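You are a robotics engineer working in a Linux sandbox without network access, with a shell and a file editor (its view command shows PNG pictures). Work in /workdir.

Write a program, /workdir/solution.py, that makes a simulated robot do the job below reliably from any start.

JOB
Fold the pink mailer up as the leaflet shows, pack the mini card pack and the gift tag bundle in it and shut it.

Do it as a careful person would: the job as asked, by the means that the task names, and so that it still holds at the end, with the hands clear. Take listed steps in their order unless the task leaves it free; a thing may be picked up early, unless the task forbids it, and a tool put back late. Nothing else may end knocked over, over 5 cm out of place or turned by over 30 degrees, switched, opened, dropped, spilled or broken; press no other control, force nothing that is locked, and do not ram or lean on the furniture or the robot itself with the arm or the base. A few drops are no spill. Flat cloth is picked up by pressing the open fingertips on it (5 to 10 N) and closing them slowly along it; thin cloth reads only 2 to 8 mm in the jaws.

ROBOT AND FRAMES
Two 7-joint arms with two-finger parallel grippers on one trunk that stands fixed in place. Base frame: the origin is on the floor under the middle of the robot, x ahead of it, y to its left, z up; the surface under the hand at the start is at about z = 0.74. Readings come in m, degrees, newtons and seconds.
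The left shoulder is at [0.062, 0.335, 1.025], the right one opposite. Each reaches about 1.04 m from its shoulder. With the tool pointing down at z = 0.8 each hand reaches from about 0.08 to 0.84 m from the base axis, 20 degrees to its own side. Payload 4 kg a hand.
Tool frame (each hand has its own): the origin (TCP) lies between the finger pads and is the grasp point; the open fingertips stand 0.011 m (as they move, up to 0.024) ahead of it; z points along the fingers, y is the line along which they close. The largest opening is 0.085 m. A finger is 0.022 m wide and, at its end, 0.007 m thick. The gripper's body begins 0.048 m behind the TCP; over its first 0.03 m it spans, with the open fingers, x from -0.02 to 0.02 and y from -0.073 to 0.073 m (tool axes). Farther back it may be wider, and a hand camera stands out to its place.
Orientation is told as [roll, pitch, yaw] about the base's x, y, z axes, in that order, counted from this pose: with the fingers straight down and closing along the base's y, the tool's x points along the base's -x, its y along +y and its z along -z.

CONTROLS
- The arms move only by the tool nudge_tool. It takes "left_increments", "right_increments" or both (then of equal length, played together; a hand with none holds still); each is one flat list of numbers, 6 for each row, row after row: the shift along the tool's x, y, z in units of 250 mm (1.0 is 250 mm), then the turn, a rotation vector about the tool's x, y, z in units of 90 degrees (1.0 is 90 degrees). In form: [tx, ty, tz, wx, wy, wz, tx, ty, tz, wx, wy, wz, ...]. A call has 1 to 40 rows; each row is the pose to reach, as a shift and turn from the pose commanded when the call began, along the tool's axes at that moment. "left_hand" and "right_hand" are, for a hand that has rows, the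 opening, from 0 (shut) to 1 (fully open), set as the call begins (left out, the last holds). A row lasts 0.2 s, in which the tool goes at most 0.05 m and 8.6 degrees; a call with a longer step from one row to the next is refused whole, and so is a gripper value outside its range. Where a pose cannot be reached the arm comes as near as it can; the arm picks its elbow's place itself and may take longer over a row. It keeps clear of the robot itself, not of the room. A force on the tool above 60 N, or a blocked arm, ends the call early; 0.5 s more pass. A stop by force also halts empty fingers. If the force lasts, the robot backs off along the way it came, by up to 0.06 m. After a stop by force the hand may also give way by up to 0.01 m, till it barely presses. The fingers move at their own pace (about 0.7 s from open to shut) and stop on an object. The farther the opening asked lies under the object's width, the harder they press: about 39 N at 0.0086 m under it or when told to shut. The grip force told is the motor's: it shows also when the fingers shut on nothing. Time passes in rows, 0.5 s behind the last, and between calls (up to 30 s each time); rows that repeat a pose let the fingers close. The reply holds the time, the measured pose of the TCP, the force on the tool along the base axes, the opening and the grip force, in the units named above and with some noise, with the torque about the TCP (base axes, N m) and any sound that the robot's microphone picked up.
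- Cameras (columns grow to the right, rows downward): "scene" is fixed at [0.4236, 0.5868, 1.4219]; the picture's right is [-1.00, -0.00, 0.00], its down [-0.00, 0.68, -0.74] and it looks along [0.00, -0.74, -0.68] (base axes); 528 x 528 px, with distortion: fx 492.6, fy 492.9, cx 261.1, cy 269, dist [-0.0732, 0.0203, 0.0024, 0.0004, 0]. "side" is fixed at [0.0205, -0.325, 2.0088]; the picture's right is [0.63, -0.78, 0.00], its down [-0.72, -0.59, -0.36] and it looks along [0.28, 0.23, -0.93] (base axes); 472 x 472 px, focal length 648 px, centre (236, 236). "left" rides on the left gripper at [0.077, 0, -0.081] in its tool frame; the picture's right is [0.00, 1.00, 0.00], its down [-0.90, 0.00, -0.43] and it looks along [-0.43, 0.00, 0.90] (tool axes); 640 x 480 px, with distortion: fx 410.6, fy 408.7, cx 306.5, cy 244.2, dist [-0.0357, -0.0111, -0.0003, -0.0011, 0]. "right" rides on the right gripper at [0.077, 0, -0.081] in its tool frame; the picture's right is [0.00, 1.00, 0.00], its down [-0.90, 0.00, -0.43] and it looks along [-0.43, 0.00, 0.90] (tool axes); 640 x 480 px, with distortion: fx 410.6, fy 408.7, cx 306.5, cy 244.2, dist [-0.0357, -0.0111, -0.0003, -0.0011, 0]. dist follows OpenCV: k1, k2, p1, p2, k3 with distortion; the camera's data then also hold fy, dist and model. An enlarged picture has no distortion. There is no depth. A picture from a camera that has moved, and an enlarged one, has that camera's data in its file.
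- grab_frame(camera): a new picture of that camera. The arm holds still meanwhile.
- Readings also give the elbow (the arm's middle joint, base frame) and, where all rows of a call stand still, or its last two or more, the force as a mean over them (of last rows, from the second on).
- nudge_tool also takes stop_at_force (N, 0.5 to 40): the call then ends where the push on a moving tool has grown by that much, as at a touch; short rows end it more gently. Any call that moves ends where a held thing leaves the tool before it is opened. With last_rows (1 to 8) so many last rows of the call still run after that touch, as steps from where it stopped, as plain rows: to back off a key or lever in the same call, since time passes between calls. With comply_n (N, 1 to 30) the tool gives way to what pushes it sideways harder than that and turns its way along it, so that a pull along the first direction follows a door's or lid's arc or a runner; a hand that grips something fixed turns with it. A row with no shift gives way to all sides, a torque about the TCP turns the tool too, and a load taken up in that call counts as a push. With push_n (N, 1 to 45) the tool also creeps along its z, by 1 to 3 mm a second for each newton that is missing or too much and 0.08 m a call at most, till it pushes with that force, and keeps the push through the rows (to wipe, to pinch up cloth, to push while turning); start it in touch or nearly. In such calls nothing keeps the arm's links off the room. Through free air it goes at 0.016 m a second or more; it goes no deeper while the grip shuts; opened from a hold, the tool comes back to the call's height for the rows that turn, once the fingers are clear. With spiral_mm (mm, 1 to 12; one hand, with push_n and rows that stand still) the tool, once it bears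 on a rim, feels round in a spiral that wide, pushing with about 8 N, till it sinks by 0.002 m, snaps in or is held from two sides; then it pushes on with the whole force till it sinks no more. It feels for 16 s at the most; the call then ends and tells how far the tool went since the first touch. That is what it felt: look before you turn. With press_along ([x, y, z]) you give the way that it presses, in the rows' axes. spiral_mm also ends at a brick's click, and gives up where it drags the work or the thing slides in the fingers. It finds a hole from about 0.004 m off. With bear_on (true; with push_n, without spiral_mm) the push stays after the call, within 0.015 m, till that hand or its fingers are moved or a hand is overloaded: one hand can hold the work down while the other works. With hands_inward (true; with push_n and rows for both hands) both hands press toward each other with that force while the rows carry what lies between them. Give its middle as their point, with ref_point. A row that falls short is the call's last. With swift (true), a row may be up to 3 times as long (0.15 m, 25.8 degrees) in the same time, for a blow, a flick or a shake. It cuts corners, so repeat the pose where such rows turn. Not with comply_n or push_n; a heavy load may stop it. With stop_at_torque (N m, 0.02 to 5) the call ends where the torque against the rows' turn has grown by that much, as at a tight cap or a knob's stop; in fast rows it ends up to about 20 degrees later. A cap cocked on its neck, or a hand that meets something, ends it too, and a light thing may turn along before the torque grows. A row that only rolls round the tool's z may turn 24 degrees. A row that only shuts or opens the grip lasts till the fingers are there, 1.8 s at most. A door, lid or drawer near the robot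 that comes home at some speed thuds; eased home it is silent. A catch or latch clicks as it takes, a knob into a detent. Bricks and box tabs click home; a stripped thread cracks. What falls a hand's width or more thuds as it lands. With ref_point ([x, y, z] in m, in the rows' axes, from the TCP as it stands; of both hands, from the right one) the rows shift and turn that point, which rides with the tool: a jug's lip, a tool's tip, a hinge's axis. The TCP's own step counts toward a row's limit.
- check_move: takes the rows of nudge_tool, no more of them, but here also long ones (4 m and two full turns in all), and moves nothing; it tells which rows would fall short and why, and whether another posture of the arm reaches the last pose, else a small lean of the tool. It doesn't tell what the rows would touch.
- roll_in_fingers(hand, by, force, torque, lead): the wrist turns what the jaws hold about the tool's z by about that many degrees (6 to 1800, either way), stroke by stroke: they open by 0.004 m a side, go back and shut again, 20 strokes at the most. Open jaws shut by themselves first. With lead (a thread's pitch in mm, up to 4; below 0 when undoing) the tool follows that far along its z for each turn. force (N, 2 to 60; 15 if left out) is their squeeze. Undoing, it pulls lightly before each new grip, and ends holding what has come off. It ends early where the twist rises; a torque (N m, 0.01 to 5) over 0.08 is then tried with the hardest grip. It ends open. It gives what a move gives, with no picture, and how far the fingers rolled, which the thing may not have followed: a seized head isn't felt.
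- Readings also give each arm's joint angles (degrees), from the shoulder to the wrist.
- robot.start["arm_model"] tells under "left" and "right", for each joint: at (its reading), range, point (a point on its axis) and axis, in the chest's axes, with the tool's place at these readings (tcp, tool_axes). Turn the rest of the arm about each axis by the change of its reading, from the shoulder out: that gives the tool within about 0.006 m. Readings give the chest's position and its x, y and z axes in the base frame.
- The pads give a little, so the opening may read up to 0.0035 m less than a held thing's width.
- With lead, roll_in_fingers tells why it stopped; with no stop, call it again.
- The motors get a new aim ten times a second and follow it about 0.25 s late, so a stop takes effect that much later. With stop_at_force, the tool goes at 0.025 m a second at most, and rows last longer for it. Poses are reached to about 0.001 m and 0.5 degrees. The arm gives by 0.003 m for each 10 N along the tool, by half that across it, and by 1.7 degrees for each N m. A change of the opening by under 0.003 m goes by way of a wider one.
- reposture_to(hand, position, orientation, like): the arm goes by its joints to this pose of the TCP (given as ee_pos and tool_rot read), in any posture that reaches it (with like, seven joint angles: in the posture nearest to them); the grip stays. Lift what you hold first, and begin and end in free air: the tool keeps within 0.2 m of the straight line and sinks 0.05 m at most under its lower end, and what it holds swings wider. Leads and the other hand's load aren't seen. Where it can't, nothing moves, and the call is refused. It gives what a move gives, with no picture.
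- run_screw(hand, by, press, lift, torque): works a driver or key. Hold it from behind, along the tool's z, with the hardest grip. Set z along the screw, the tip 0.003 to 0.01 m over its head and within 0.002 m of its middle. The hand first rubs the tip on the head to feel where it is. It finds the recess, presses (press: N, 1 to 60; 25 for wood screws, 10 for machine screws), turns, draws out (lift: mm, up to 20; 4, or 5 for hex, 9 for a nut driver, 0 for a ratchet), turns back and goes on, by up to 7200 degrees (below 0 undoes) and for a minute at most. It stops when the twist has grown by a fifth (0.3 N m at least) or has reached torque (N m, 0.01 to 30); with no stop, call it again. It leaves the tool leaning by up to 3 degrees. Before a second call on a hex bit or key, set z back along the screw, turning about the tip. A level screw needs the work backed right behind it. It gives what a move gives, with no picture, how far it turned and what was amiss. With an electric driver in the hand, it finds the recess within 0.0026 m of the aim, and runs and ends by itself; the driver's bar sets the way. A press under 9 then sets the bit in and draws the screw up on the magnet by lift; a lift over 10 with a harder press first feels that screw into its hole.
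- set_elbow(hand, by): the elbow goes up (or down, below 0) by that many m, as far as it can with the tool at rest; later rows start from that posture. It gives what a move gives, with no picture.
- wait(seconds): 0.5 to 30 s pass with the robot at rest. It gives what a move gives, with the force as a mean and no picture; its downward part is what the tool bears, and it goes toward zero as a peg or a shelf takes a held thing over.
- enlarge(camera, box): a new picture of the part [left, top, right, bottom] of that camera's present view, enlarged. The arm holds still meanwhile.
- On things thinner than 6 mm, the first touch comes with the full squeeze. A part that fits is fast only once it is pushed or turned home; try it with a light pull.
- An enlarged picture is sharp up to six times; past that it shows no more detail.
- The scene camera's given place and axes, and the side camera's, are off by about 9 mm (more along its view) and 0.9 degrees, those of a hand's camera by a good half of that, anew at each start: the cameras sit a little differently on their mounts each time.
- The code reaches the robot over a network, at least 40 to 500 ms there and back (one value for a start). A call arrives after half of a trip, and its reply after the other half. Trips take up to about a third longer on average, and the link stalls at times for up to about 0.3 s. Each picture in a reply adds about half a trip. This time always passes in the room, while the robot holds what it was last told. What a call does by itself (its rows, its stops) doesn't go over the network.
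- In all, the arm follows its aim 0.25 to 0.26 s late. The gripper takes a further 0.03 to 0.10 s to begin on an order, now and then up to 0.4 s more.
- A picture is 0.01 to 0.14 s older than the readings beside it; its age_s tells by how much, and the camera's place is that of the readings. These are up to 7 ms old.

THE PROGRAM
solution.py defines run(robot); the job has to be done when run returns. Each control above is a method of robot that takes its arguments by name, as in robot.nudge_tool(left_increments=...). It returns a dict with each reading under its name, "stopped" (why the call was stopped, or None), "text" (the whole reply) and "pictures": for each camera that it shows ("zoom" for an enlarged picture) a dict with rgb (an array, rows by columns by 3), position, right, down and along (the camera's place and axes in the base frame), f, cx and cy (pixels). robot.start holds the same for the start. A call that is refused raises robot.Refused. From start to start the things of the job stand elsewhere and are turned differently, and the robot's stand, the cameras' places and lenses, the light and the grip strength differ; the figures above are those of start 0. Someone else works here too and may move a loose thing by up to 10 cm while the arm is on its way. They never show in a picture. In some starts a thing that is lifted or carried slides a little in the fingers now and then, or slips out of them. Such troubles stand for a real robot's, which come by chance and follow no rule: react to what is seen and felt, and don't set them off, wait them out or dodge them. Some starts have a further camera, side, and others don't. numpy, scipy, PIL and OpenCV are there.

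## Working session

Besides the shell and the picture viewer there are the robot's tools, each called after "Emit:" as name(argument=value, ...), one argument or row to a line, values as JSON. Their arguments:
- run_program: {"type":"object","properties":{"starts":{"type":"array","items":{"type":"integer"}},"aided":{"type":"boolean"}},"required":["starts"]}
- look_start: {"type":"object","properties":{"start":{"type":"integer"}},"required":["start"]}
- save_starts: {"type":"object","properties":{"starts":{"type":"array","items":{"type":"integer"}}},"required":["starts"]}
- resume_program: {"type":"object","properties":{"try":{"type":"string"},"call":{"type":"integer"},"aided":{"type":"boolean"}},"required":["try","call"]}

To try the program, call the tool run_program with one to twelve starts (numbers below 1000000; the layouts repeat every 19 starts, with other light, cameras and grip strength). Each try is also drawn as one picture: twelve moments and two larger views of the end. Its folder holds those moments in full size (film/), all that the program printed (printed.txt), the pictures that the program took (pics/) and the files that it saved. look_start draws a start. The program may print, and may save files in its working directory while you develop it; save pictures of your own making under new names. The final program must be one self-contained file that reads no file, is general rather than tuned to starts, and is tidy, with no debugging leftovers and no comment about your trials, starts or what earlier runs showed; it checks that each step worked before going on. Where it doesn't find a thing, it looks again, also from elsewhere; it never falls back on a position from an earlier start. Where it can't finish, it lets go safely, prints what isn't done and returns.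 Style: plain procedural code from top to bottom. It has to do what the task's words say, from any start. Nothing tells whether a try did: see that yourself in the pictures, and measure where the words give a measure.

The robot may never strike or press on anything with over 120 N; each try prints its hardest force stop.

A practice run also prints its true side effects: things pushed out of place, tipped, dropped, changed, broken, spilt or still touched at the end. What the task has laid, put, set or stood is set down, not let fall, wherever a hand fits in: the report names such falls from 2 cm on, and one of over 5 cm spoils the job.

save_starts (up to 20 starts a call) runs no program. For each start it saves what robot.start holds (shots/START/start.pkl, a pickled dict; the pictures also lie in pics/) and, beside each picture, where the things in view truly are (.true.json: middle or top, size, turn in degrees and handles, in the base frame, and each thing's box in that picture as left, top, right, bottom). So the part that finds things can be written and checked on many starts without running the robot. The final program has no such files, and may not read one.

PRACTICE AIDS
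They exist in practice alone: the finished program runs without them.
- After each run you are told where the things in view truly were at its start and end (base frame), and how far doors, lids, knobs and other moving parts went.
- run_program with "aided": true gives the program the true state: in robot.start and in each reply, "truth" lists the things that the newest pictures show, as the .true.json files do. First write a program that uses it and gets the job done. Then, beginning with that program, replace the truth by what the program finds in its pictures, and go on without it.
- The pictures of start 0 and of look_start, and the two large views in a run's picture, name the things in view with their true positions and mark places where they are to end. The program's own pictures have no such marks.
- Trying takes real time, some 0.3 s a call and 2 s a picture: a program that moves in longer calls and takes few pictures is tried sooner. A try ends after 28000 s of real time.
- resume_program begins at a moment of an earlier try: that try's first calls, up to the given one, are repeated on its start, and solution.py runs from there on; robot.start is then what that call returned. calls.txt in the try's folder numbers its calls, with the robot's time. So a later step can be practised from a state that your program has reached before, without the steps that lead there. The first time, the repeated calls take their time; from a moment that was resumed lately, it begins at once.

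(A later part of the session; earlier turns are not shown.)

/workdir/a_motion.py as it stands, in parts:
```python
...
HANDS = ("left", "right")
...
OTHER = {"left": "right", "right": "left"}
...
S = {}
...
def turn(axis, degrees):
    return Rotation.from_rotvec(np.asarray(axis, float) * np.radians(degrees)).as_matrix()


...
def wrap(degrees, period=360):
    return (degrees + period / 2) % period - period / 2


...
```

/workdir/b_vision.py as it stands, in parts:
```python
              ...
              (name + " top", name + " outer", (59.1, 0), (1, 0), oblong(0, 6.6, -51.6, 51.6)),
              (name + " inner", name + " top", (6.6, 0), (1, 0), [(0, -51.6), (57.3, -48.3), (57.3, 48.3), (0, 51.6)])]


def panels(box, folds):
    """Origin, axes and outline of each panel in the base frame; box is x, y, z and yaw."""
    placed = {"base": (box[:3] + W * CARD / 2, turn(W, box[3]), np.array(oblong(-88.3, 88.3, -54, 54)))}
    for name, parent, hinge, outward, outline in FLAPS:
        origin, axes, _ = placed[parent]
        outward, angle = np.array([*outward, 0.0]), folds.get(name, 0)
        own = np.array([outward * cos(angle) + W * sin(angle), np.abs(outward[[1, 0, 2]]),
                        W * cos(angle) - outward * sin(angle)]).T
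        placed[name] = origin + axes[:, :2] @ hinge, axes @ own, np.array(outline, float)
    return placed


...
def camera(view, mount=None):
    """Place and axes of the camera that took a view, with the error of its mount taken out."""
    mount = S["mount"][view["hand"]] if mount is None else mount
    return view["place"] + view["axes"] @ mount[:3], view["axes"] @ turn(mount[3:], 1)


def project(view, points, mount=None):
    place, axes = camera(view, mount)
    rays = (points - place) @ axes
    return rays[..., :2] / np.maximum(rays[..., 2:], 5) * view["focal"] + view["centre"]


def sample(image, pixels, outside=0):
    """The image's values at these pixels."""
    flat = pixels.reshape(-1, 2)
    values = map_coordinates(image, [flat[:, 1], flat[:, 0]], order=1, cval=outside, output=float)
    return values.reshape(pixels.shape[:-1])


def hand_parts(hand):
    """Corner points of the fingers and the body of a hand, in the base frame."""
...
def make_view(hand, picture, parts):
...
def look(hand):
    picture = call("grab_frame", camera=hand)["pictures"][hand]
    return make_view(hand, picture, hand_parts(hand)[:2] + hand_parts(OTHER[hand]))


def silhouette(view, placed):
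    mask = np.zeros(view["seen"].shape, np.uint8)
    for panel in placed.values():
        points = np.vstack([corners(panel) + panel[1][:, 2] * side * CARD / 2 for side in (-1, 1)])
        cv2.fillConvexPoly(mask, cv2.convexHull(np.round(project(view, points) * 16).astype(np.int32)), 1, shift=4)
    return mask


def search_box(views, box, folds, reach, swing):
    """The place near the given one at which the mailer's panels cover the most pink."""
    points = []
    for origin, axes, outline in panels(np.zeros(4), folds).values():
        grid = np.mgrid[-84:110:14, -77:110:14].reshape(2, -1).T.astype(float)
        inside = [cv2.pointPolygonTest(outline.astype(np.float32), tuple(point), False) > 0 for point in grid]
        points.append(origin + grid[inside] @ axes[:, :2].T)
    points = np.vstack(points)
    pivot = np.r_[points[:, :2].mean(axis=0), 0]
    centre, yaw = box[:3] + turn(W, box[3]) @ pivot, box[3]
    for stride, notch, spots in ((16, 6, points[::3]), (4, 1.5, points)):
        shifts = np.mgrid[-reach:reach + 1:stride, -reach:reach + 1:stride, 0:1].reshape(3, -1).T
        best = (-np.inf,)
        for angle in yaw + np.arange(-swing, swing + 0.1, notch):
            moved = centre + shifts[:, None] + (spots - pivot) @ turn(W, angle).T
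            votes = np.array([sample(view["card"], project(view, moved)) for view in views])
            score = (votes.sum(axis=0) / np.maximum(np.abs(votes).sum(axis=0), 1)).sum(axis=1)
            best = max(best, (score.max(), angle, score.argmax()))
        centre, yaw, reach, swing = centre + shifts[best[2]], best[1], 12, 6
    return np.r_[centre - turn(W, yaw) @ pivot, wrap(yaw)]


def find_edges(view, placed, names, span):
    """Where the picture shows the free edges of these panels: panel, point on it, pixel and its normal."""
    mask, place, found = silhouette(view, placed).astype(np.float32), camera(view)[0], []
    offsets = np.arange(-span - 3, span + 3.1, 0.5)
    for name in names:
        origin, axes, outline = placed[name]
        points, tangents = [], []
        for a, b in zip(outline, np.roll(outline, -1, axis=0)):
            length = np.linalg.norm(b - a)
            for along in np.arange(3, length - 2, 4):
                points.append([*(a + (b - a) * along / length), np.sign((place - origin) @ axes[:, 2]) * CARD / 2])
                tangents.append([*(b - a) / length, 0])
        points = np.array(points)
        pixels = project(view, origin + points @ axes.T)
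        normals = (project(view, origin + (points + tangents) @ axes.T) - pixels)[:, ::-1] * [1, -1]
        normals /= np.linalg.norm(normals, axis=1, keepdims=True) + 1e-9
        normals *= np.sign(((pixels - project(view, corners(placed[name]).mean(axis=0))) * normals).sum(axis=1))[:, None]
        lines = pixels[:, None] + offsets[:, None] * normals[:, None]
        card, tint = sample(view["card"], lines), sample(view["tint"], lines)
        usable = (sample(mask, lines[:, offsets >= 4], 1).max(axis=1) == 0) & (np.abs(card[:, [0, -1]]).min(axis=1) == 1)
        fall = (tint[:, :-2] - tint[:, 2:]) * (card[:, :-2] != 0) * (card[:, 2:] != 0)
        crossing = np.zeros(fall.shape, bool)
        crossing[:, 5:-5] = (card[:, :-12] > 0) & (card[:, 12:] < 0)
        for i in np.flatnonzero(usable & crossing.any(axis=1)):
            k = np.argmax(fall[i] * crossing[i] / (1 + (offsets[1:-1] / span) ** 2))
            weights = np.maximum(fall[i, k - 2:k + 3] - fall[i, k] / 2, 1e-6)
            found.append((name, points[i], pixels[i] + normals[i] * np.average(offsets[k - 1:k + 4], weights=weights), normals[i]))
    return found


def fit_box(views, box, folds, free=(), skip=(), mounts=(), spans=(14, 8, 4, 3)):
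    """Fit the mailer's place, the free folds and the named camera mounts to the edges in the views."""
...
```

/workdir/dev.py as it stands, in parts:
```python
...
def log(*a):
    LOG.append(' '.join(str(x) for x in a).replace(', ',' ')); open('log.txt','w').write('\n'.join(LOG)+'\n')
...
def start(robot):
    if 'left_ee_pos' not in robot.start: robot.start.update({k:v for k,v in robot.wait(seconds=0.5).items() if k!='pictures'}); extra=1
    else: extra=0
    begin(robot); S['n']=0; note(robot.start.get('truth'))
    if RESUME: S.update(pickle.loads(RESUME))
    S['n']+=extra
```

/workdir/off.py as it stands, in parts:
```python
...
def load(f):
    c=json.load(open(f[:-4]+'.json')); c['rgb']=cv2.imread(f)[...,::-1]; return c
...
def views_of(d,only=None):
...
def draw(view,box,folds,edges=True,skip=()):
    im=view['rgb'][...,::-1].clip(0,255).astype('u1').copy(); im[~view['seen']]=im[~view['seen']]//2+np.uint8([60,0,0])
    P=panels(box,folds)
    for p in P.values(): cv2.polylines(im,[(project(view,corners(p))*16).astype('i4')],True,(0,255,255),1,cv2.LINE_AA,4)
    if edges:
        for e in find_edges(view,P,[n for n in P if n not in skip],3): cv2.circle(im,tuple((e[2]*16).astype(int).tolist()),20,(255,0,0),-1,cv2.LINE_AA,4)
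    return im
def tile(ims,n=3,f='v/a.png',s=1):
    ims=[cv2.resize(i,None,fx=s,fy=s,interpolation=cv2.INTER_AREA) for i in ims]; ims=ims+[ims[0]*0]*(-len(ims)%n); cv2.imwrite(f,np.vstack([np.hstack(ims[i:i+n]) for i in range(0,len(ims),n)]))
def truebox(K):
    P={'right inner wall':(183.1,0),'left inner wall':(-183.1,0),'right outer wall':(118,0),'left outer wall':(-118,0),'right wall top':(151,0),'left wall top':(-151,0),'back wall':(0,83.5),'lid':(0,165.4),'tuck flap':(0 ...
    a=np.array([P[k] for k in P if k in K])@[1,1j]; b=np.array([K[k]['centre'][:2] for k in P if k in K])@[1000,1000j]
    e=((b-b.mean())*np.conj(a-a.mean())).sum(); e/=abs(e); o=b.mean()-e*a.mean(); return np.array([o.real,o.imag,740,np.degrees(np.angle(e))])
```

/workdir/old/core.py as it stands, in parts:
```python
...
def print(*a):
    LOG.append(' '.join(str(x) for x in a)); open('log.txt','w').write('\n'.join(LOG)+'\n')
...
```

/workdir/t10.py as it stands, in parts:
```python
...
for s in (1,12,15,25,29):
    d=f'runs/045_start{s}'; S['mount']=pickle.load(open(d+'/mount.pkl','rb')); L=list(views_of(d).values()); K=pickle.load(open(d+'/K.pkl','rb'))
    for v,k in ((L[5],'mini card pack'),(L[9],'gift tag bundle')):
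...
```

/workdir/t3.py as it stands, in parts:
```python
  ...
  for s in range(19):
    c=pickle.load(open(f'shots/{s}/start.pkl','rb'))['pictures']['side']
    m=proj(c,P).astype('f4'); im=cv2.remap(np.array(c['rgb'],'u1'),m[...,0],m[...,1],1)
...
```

```bash
cd /workdir && python3 - <<'E'
s=open('b_vision.py').read()
a=s.index('def search_box'); b=s.index('def find_edges')
s=s[:a]+'''def search(score, spots, centre, yaw, stages):
    """Best score, centre and yaw of a set of spots, over ever finer grids of shifts and turns."""
    for reach, stride, swing, notch in stages:
        shifts = np.mgrid[-reach:reach + 0.1:stride, -reach:reach + 0.1:stride, 0:1].reshape(3, -1).T
        best = (-np.inf,)
        for angle in yaw + np.arange(-swing, swing + 0.1, notch):
            scores = score(centre + shifts[:, None] + spots @ turn(W, angle).T)
            best = max(best, (scores.max(), angle, scores.argmax()))
        centre, yaw = centre + shifts[best[2]], best[1]
    return best[0], centre, wrap(yaw)


def search_box(views, box, folds, reach, swing):
    """The place near the given one at which the mailer's panels cover the most pink."""
    def score(points):
        votes = np.array([sample(view["card"], project(view, points)) for view in views])
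        return (votes.sum(axis=0) / np.maximum(np.abs(votes).sum(axis=0), 1)).sum(axis=1)

    grid, spots = np.mgrid[-84:110:14, -77:110:14].reshape(2, -1).T.astype(float), []
    for origin, axes, outline in panels(np.zeros(4), folds).values():
        inside = [cv2.pointPolygonTest(outline.astype(np.float32), tuple(point), False) > 0 for point in grid]
        spots += list(origin + grid[inside] @ axes[:, :2].T)
    pivot = np.mean(spots, axis=0) * [1, 1, 0]
    _, centre, yaw = search(score, spots[::3] - pivot, box[:3] + turn(W, box[3]) @ pivot, box[3], [(reach, 16, swing, 6)])
    _, centre, yaw = search(score, spots - pivot, centre, yaw, [(12, 4, 6, 1.5)])
    return np.r_[centre - turn(W, yaw) @ pivot, yaw]


'''+s[b:]
s+='''

def on_plane(view, pixels, height):
    """Where the rays through these pixels meet a level plane."""
    place, axes = camera(view)
    rays = np.c_[(pixels - view["centre"]) / view["focal"], np.ones(len(pixels))] @ axes.T
    return place + rays * (height - place[2]) / np.minimum(rays[:, 2:], -0.05)


def find_item(view, item, floor):
    """Centre and yaw of an item's top face, told by its printed colours; None if the view doesn't show it."""
    logs = np.log(cv2.GaussianBlur(view["rgb"], (0, 0), 1.2) + 12)
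    chroma = [logs[..., 0] - logs[..., 1], logs[..., 2] - logs[..., 1]]
    spots = np.mgrid[-46:47:4, -30:31:4, 0:1].reshape(3, -1).T.astype(float)
    wanted = np.zeros((2, len(spots)))
    for (u0, u1, v0, v1), colour in item["print"]:
        cover = [np.clip(np.minimum(spots[:, i] - low, high - spots[:, i]) / 3 + 0.5, 0, 1)
                 for i, low, high in ((0, u0, u1), (1, v0, v1))]
        wanted += (np.array(colour)[:, None] - wanted) * cover[0] * cover[1]
    wanted -= wanted.mean(axis=1, keepdims=True)

    def score(points):
        pixels = project(view, points)
        errors = sum((sample(channel, pixels) - goal).var(axis=1) for channel, goal in zip(chroma, wanted))
        return 1 - errors / wanted.var(axis=1).sum()

    bluish = (chroma[0] < np.median(chroma[0][view["seen"] & (view["card"] < 0)]) - 0.3) & view["seen"]
    _, _, stats, middles = cv2.connectedComponentsWithStats(cv2.dilate(bluish.astype(np.uint8), np.ones((11, 11))))
    seeds = [middles[i] for i in np.argsort(-stats[1:, 4])[:3] + 1 if stats[i, 4] > 220]
    stages = [(20, 4, 175, 10), (4, 1, 8, 2), (1, 0.5, 2, 0.5)]
    found = [search(score, spots, seed, 0, stages) for seed in on_plane(view, np.reshape(seeds, (-1, 2)), floor + ITEM_HEIGHT)]
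    best = max(found, key=lambda result: result[0], default=(0,))
    return np.r_[best[1], best[2], best[0]] if best[0] > 0.45 else None


def leaflet_foot(views, box):
    """How far ahead the leaflet's foot stands, told by its pink drawings; None if the views show none."""
    nearest = []
    for view in views:
        mailer = cv2.dilate(silhouette(view, panels(box, {})), np.ones((21, 21)))
        drawings = cv2.morphologyEx(((view["card"] > 0) & (mailer == 0)).astype(np.uint8), cv2.MORPH_OPEN, np.ones((3, 19)))
        points = on_plane(view, np.argwhere(drawings)[:, ::-1], box[2])
        if len(points) > 100:
            nearest.append(np.percentile(points[:, 0], 1))
    return min(nearest) - 25 if nearest else None
'''
s=s.replace('''def panels(box, folds):''','''ITEM_HEIGHT = 18
CANDLES = [(0.92, 0), (0.51, -0.62), (0.13, -1), (-0.57, -0.52), (-0.54, 0.46), (0.25, 0.62)]
ITEMS = {"left": {"name": "mini card pack", "width": 55,
                  "print": [((10.4 * i - 29.1, 10.4 * i - 22.9, -6.3, 13.5 - i % 2 * 2.5), colour) for i, colour in enumerate(CANDLES)]
                  + [((10.4 * i - 28, 10.4 * i - 24, 15.3 - i % 2 * 2.5, 21.3 - i % 2 * 2.5), (0.3, -0.8)) for i in range(6)]},
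         "right": {"name": "gift tag bundle", "width": 48,
                   "print": [((-42, 34, -24, 24), (0.2, -0.27)), ((30, 42, -16, 16), (0.2, -0.27)),
                             ((-25.3, 10.3, -24, 24), (-0.5, -0.02)), ((-19, 4, -10, 12), (-0.3, -0.02))]}}


def panels(box, folds):''',1).replace('''(57.3, 48.3), (0, 51.6)])]


ITEM_H''','''(57.3, 48.3), (0, 51.6)])]
ITEM_H''')
open('b_vision.py','w').write(s)
E
cat > t11.py <<'E'
exec(open('off.py').read())
ims=[]
for s in (1,12,15,25,29):
    d=f'runs/045_start{s}'; S['mount']=pickle.load(open(d+'/mount.pkl','rb')); L=list(views_of(d).values()); K=pickle.load(open(d+'/K.pkl','rb')); tb=truebox(K)
    for h in HANDS:
        t=K[ITEMS[h]['name']]; tt=np.r_[np.array(t['centre'][:2])*1000,758,t['yaw'],0]; t0=time.time()
        R=[find_item(v,ITEMS[h],740) for v in L]
        print(s,h,[None if r is None else (r-tt)[[0,1,3,4]].round(2).tolist() for r in R],round((time.time()-t0)/10,2))
    print('  foot',[leaflet_foot([v],tb) for v in L])
for s in range(19):
    st=pickle.load(open(f'shots/{s}/start.pkl','rb')); S['reply']=st; S['mount']={h:np.zeros(6) for h in HANDS}
    L=[make_view(h,st['pictures'][h],hand_parts(h)[:2]+hand_parts(OTHER[h])) for h in HANDS]
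    K={}
    for f in glob.glob(f'shots/{s}/pics/*.true.json'):
        j=json.load(open(f))
        for x in (j['things'] if isinstance(j,dict) else j): K[x['name'].replace('pink mailer ','')]=x
    tb=truebox(K); b=search_box(L,np.array([470,80,740,0.]),{},240,177); b,_,n=fit_box(L,b,{}); foot=leaflet_foot(L,b)
    o=[]
    for h,v in zip(HANDS,L):
        t=K[ITEMS[h]['name']]; r=find_item(v,ITEMS[h],740); o.append(None if r is None else (r-np.r_[np.array(t['centre'][:2])*1000,758,t['yaw'],0])[[0,1,3,4]].round(1).tolist())
    print(s,tb.round(),(b-tb).round(1),n,foot and round(foot),o,[np.round(np.array(K[ITEMS[h]['name']]['centre'][:2])*1000).tolist() for h in HANDS])
    for v in L:
        im=draw(v,b,{},False)
        if foot: cv2.line(im,*[tuple(project(v,np.array([foot,y,740])).astype(int).tolist()) for y in (-400,400)],(0,0,255),3)
        ims.append(im)
tile(ims,8,s=0.37)
E
python3 t11.py
```

```text
1 left [[1.7, -0.58, -0.5, 0.87], None, [1.85, -0.82, 1.0, 0.73], [2.62, -0.64, 0.0, 0.93], [2.71, -0.58, -0.5, 0.93], [1.0, -0.69, 0.5, 0.95], None, None, None, None] 0.11
1 right [None, [-2.82, -1.26, 0.0, 0.91], None, None, None, None, None, None, None, [-2.96, -1.13, 0.0, 0.9]] 0.1
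  foot [np.float64(792.6008877721388), np.float64(732.4538174246323), np.float64(457.5495123361145), None, None, np.float64(407.5558258034096), np.float64(789.7847143053147), None, None, None]
12 left [[-0.95, 0.04, 0.5, 0.89], None, None, [-0.84, -0.83, 1.0, 0.72], [-1.56, -0.37, -2.0, 0.74], [-1.19, -0.1, 0.5, 0.95], None, None, [0.81, -2.47, -1.0, 0.74], None] 0.12
12 right [None, [0.92, 0.38, 0.0, 0.95], None, None, None, None, None, None, None, [0.27, -1.49, 0.0, 0.92]] 0.12
  foot [np.float64(302.80604891917955), np.float64(716.503430337924), np.float64(704.7260826710663), np.float64(695.9524268464907), None, np.float64(303.4136461233898), np.float64(705.6123016617876), np.float64(696.5584959552734), None, None]
15 left [None, None, None, None, None, [-0.01, 1.46, 0.0, 0.95], None, None, None, None] 0.06
15 right [None, [-4.76, 1.74, 0.5, 0.75], None, None, None, None, None, [-0.72, 2.19, 1.5, 0.85], None, [-2.73, 0.4, 0.5, 0.91]] 0.06
  foot [np.float64(779.9644780714534), np.float64(792.5841945112437), np.float64(776.7329464259935), np.float64(776.4549218420026), np.float64(777.0243476230235), np.float64(491.28154072241375), np.float64(784.5309111624715), np.float64(782.6362988906586), None, None]
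25 left [[-0.06, -0.46, -0.5, 0.78], None, None, [-0.66, -0.21, 0.0, 0.75], None, [-0.06, -1.06, -0.5, 0.95], None, None, None, None] 0.14
25 right [None, [-1.58, 3.55, -1.0, 0.76], [-9.41, 14.97, 0.0, 0.65], None, None, None, [-8.56, 15.98, -1.0, 0.65], [-0.41, 3.87, -1.0, 0.72], None, [-0.16, 1.94, -0.5, 0.95]] 0.14
  foot [None, None, np.float64(822.6810188438516), None, None, np.float64(488.47785177789694), np.float64(823.004335733605), np.float64(826.0557466676655), None, np.float64(832.7422064238884)]
29 left [[1.74, 0.38, -0.5, 0.9], None, None, None, None, [1.87, 0.39, -0.5, 0.96], None, None, None, None] 0.09
29 right [None, [0.06, 0.31, -0.5, 0.93], None, None, None, None, None, [0.32, 2.2, -0.5, 0.72], None, [0.55, 0.6, 0.0, 0.94]] 0.09
  foot [np.float64(444.69526467082727), None, np.float64(677.8658087897204), np.float64(717.6811726116138), np.float64(718.3050751827809), np.float64(385.56864095552055), np.float64(678.0573668706758), None, None, None]
0 [ 383. -100.  740. -101.] [ 0.2  5.7  0.  -0.1] 171 644 [[5.9, -4.1, -1.0, 0.9], [-1.1, 6.9, 0.0, 0.9]] [[458.0, 218.0], [439.0, -390.0]]
1 [ 524.  319.  740. -173.] [-4.1 -1.9  0.  -0.5] 238 397 [[-6.6, -2.1, -0.5, 0.9], None] [[457.0, 490.0], [380.0, -281.0]]
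2 [487.  86. 740. -74.] [ 7.9  4.8  0.  -0. ] 204 324 [[8.4, -2.3, 0.0, 0.9], [5.8, 9.0, -0.5, 0.8]] [[656.0, 430.0], [491.0, -330.0]]
3 [478. -97. 740. -58.] [-5.4 -2.6  0.  -0.1] 246 696 [None, [-6.1, -1.3, 0.0, 0.9]] [[358.0, 314.0], [460.0, -333.0]]
4 [426. -69. 740. -92.] [ 3.7 -3.9  0.   0.3] 180 728 [[2.3, 10.9, 0.0, 0.9], [3.3, -1.1, 0.5, 0.9]] [[501.0, 256.0], [458.0, -375.0]]
5 [475. -41. 740. -86.] [ 4.8 -1.   0.   0.1] 274 756 [[4.5, -2.3, 0.0, 0.8], [1.4, -9.7, -0.5, 0.8]] [[557.0, 264.0], [515.0, -371.0]]
6 [567.  46. 740. 148.] [1.4 1.1 0.  0.5] 161 849 [[-0.7, -0.9, -0.5, 0.9], [8.8, 1.2, 0.0, 0.8]] [[531.0, 316.0], [650.0, -243.0]]
7 [ 454. -117.  740.    3.] [ 3.3 -1.2  0.  -0. ] 222 349 [[-4.2, 8.6, 0.5, 0.6], [1.3, -0.6, 0.0, 0.9]] [[352.0, 236.0], [465.0, -330.0]]
8 [487.   4. 740. 133.] [ 4.3 -2.5  0.   1.4] 89 728 [None, [6.3, -4.2, 0.5, 0.9]] [[381.0, 270.0], [418.0, -365.0]]
9 [461.  29. 740.  13.] [-0.1  0.4  0.   0.6] 184 692 [None, None] [[355.0, 383.0], [387.0, -393.0]]
10 [324. 105. 740. -96.] [1.  1.5 0.  0.3] 208 384 [[2.1, -1.1, -0.5, 0.9], [1.6, 5.3, 0.0, 0.9]] [[433.0, 405.0], [411.0, -187.0]]
11 [505.  97. 740. 149.] [-3.  -2.8  0.  -1.5] 122 739 [[1.4, -1.6, 0.0, 0.9], [-4.8, 4.8, -1.0, 0.8]] [[395.0, 356.0], [436.0, -348.0]]
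12 [ 477.   78.  740. -144.] [ 3.3  5.8  0.  -0.4] 250 303 [[3.7, 8.5, 0.5, 0.9], None] [[354.0, 305.0], [346.0, -356.0]]
13 [479.  88. 740. 160.] [-0.5  1.9  0.  -0.2] 214 711 [[7.3, -1.7, 1.0, 0.9], None] [[445.0, 397.0], [320.0, -332.0]]
14 [376.  62. 740. -47.] [ 3.1 -6.5  0.   2.6] 80 656 [None, None] [[318.0, 267.0], [291.0, -229.0]]
15 [ 472.   24.  740. -123.] [ 0.6  1.1  0.  -0.5] 155 779 [[4.0, 5.6, 0.5, 0.9], [-2.5, 3.5, 1.0, 0.9]] [[534.0, 474.0], [512.0, -295.0]]
16 [ 369.   12.  740. -112.] [ 1.4  0.1  0.  -0.1] 229 637 [None, [-0.4, 1.8, -0.5, 0.9]] [[339.0, 274.0], [440.0, -302.0]]
17 [ 441.   99.  740. -145.] [ 1.5  4.3  0.  -0.1] 199 709 [[4.9, -5.3, -0.5, 0.9], [2.3, 8.2, 1.0, 0.9]] [[451.0, 423.0], [373.0, -347.0]]
18 [ 384.   65.  740. -111.] [ 2.6 -6.1  0.   0.3] 130 429 [[1.4, -7.8, 0.5, 0.7], [-1.8, -11.6, 0.5, 0.8]] [[426.0, 482.0], [531.0, -264.0]]
```

View /workdir/v/a.png

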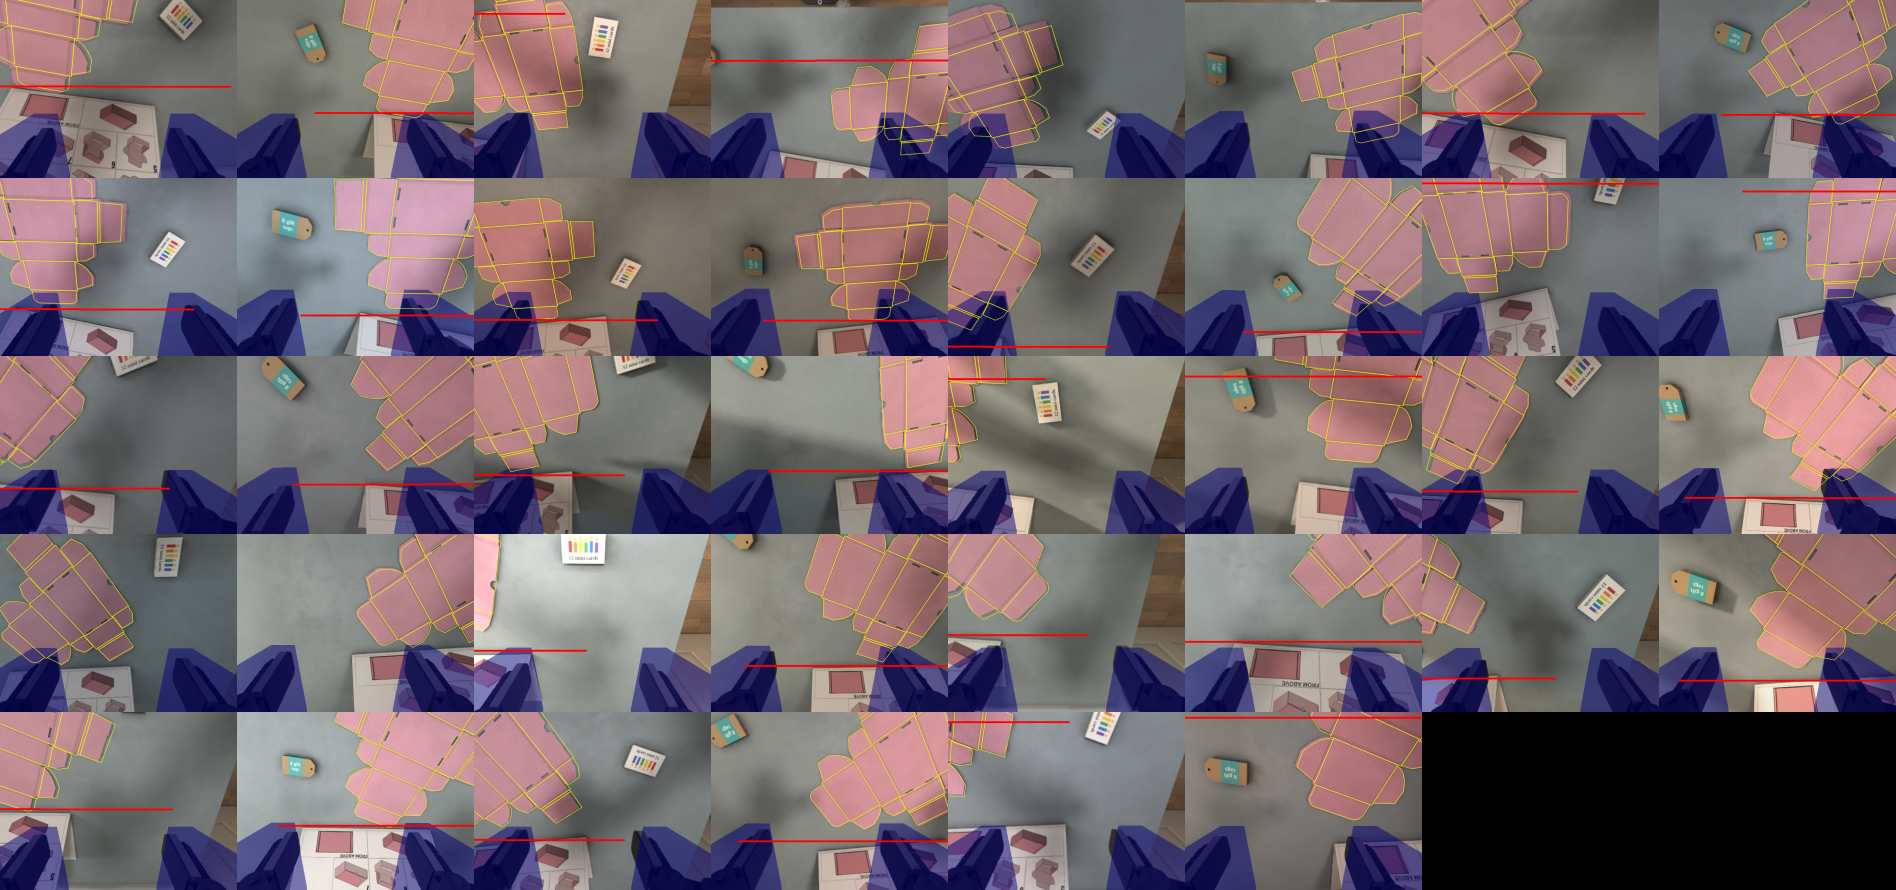

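```bash
cd /workdir && grep -h "   !" runs/*/log.txt | sed 's/^ *! [0-9]* //' | sed 's/[0-9]\+/N/g' | sort | uniq -c | sort -rn | cut -c1-330 | head -30; grep -h "left the tool" runs/*/printed.txt | head -3 | cut -c1-400; for r in 023 024 025 026 027 028 029; do echo "== $r"; sed -n '/^def run(robot)/,$p' runs/${r}_*/solution.py | cut -c1-200; done; cat runs/027_start5/log.txt | cut -c1-190 | head -70
```

```text
      9 ['stopped in row N (right hand): the force on the ']
      6 ['right hand out of reach, approached as far as the arm can: row N (row N: joint N, N at its end (N is at the shoulder); short by N.N m and N.N degrees)']
      6 ['left hand out of reach approached as far as the arm can: row N (row N: joint N N at its end (N is at the shoulder); short by N.N m and N.N degrees)']
      4 ['stopped in row N (left hand): the held thing left the tool; the commanded pose is now the measured one']
      4 ['right hand out of reach, approached as far as the arm can: row N (row N: joint N at its end (N is at the shoulder); short by N.N m and N.N degrees)']
      3 ['left hand out of reach approached as far as the arm can: row N (row N: joint N at its end (N is at the shoulder); short by N.N m and N.N degrees)']
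      2 ['stops so far: N, the hardest at N N', 'stopped in row N (left hand): the force on the tool passed its limit at N N (the readings are from after the stop); the commanded pose is now the measured one']
      2 ['stopped in row N (left hand): the force on the t']
      2 ['heard: click click']
      1 ['stops so far: N, the hardest at N N']
      1 ['stopped in row N (right hand): the force on the']
== 023
def run(robot):
    start(robot); S['loaded']=set(HANDS)
    raise_back_wall(); state()
    raise_front_wall(); state()
== 024
def run(robot):
    start(robot); S['loaded']=set(HANDS)
    start_front_wall(); state()
    if angles()['F']<10: return
    raise_back_wall(); state()
    if angles()['B']<60: return
    reframe()
    raise_front_wall(); state()
== 025
def run(robot):
    start(robot)
    move({'right':[at((80,-110,70),0,5,-20)]})
    fold_ears('right',148)
    hold_down('right',on_ear(1,148,45,-8,8),25)
    let_up('left',70)
    fold_ears('left',165)
    move({'left':[on_ear(1,120,45,-5),on_ear(1,90,45,0),shifted(on_ear(1,90,45,0),45,-10,5)]},step=25); state()
    raise_side('left'); state()
    if angles()['Lo']<6: return
    roll_side('left')
== 026
def run(robot):
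    start(robot)
    raise_side('left'); state()
    if angles()['Li']<4: return
    roll_side('left')
== 027
def run(robot):
    start(robot)
    move({"right": [at((35, -123, 8.3), 0, 0, -20, x=-11), at((35, -108, 8.3), 0, 0, -20, x=-11)]}, step=8)
    move({"right": [before(35, 52, a, -20) for a in (20, 35, 50, 65, 80, 95, 110, 125, 138)]}, step=15)
    for a in (144,150,156,162,168,174):
        move({"right": [before(35, 52, a, -12)]}, step=5)
        if np.linalg.norm(force('right'))>36: break
    call("wait", seconds=10); show()
    move({"right": [before(35, 52, a, -20) for a in (140,120, 100, 80, 60)]}, step=20); state()
    move({'right':[at((80,-110,70),0,5,-20)]})
    front = [on_ear(-1, *row) for row in ((-45, 5, -20), (-10,5,-20),(30, 15, -15), (60, 28, -6), (90, 35, 0), (125, 35, 3), (160, 35, 5))]
    move({'right': [shifted(front[0], 0, -10, 50), front[0]]})
    for p in front[1:]+front[-2:3:-1]: move({'right': [p]}, step=20)
    move({'right':[shifted(front[4],30,0,0),shifted(front[4],50,0,70),at((100,-100,90),0),before(35,52,65,-20)]}); state()
    move({"right": [before(35, 52, a, -20) for a in (80,95)]}, step=10)
    move({"right": [before(35, 52, a, -20) for a in (80,65)]}, step=10); state()
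== 028
def run(robot):
    start(robot); reframe()
    overfold_back_wall(); state(); reframe()
    raise_front_wall(); state()
    move({'right':[at((80,-110,70),0,5,-20)]})
    fold_ears('right')
    grip_front_wall(); state()
    fold_ears('left')
    straighten_back_wall()
    raise_side('left'); state()
    if angles()['Li']<4: return
    roll_side('left')
== 029
def run(robot):
    start(robot); reframe()
    overfold_back_wall(); state(); reframe()
    raise_front_wall(); state()
    move({'right':[at((80,-110,70),0,0,-14)]})
    fold_ears('right')
    grip_front_wall(); state()
    fold_ears('left')
    straighten_back_wall()
    raise_side('left'); state()
    if angles()['Li']<4: return
    roll_side('left')
 48 88s  R[35.9 -121.0 4.5][0 0 -20] F[0.2 -2.6 -0.3] F=14 B=76 Lfe=1
 49 90s  R[35.9 -29.0 35.3][0 0 -20] F[0.3 -4.9 1.4] F=136 Lfe=-2 Rfe=-2
 50 92s  R[36.0 -26.5 33.9][0 0 -12] F[0.5 -4.2 6.3] F=140 Lfe=-9 Rfe=-9
 51 93s  R[35.8 -24.6 31.8][0 0 -12] F[2.3 -10.5 10.9] F=143 Lfe=-16 Rfe=-16
 52 94s  R[35.4 -20.9 29.9][0 0 -12] F[3.3 -9.9 16.2] F=146 Lfe=-23 Rfe=-23
 53 95s  R[35.1 -19.2 27.8][0 0 -12] F[5.4 -13.7 22.6] F=148 Lfe=-30 Rfe=-30
 54 96s  R[35.3 -17.8 25.5][0 0 -13] F[5.9 -14.8 27.9] F=151 Lfe=-42 Rfe=-42
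 55 97s  R[35.1 -15.6 21.6][0 0 -13] F[5.8 -13.0 29.5] F=156 Lfe=-59 Rfe=-59
 56 108s  L[44.0 11.2 3.2][0 31 -1] F[1.6 6.2 21.3] R[34.6 -14.2 19.9][0 0 -13] F[5.3 -9.2 24.8] F=158 Lfe=-68 Rfe=-68
 57 110s  R[35.4 -92.6 42.8][0 0 -20] F[0.1 -0.8 -0.1] F=94 Lfe=-38 Rfe=-38
58    STATE F=94 B=76 Lfe=-38 Rfe=-38 | box [-2.0 1.0 1.0] yaw -86.0 tilt 0
 59 111s  R[78.3 -112.7 72.4][0 5 -20] F[0.3 0.9 -0.1] 
 60 113s  R[97.8 -89.7 20.7][0 5 -20] F[0.6 0.2 -0.1] 
 61 114s  R[113.3 -76.3 20.2][0 5 -20] F[-1.0 -0.6 -0.3] Rfe=-24
 62 115s  R[118.0 -53.5 20.8][0 15 -15] F[-0.1 -0.9 -0.2] Rfe=14
 63 116s  R[111.7 -35.5 21.1][0 28 -6] F[2.3 -3.0 2.6] B=75 Rfe=41
 64 117s  R[91.9 -23.6 21.0][0 35 0] F[0.4 0.1 0.5] F=92 Rfe=87
 65 118s  R[77.4 -23.6 21.9][0 35 3] F[1.3 0.9 -0.1] F=89 Rfe=132
 66 119s  R[60.0 -33.5 21.0][0 35 5] F[1.8 0.7 -0.6] F=81 Rfe=166
 67 120s  R[75.7 -23.8 20.2][0 35 3] F[0.7 1.1 0.8] Rfe=130
 68 121s  R[91.5 -24.7 21.0][0 35 0] F[-0.5 -0.3 0.4] Rfe=88
 69 124s  R[35.0 -88.1 44.0][0 0 -20] F[-0.0 -0.5 0.9] Rfe=85
70    STATE F=81 B=75 Lfe=-38 Rfe=85 | box [-3.0 2.0 1.0] yaw -84.0 tilt 0
 71 126s  R[34.3 -61.8 50.6][0 0 -20] F[0.6 -0.5 -0.5] F=90
 72 127s  R[34.3 -88.3 46.1][0 0 -20] F[-0.2 -0.5 0.2] 
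73    STATE F=90 B=75 Lfe=-38 Rfe=85 | box [-2.0 2.0 1.0] yaw -84.0 tilt 0
```

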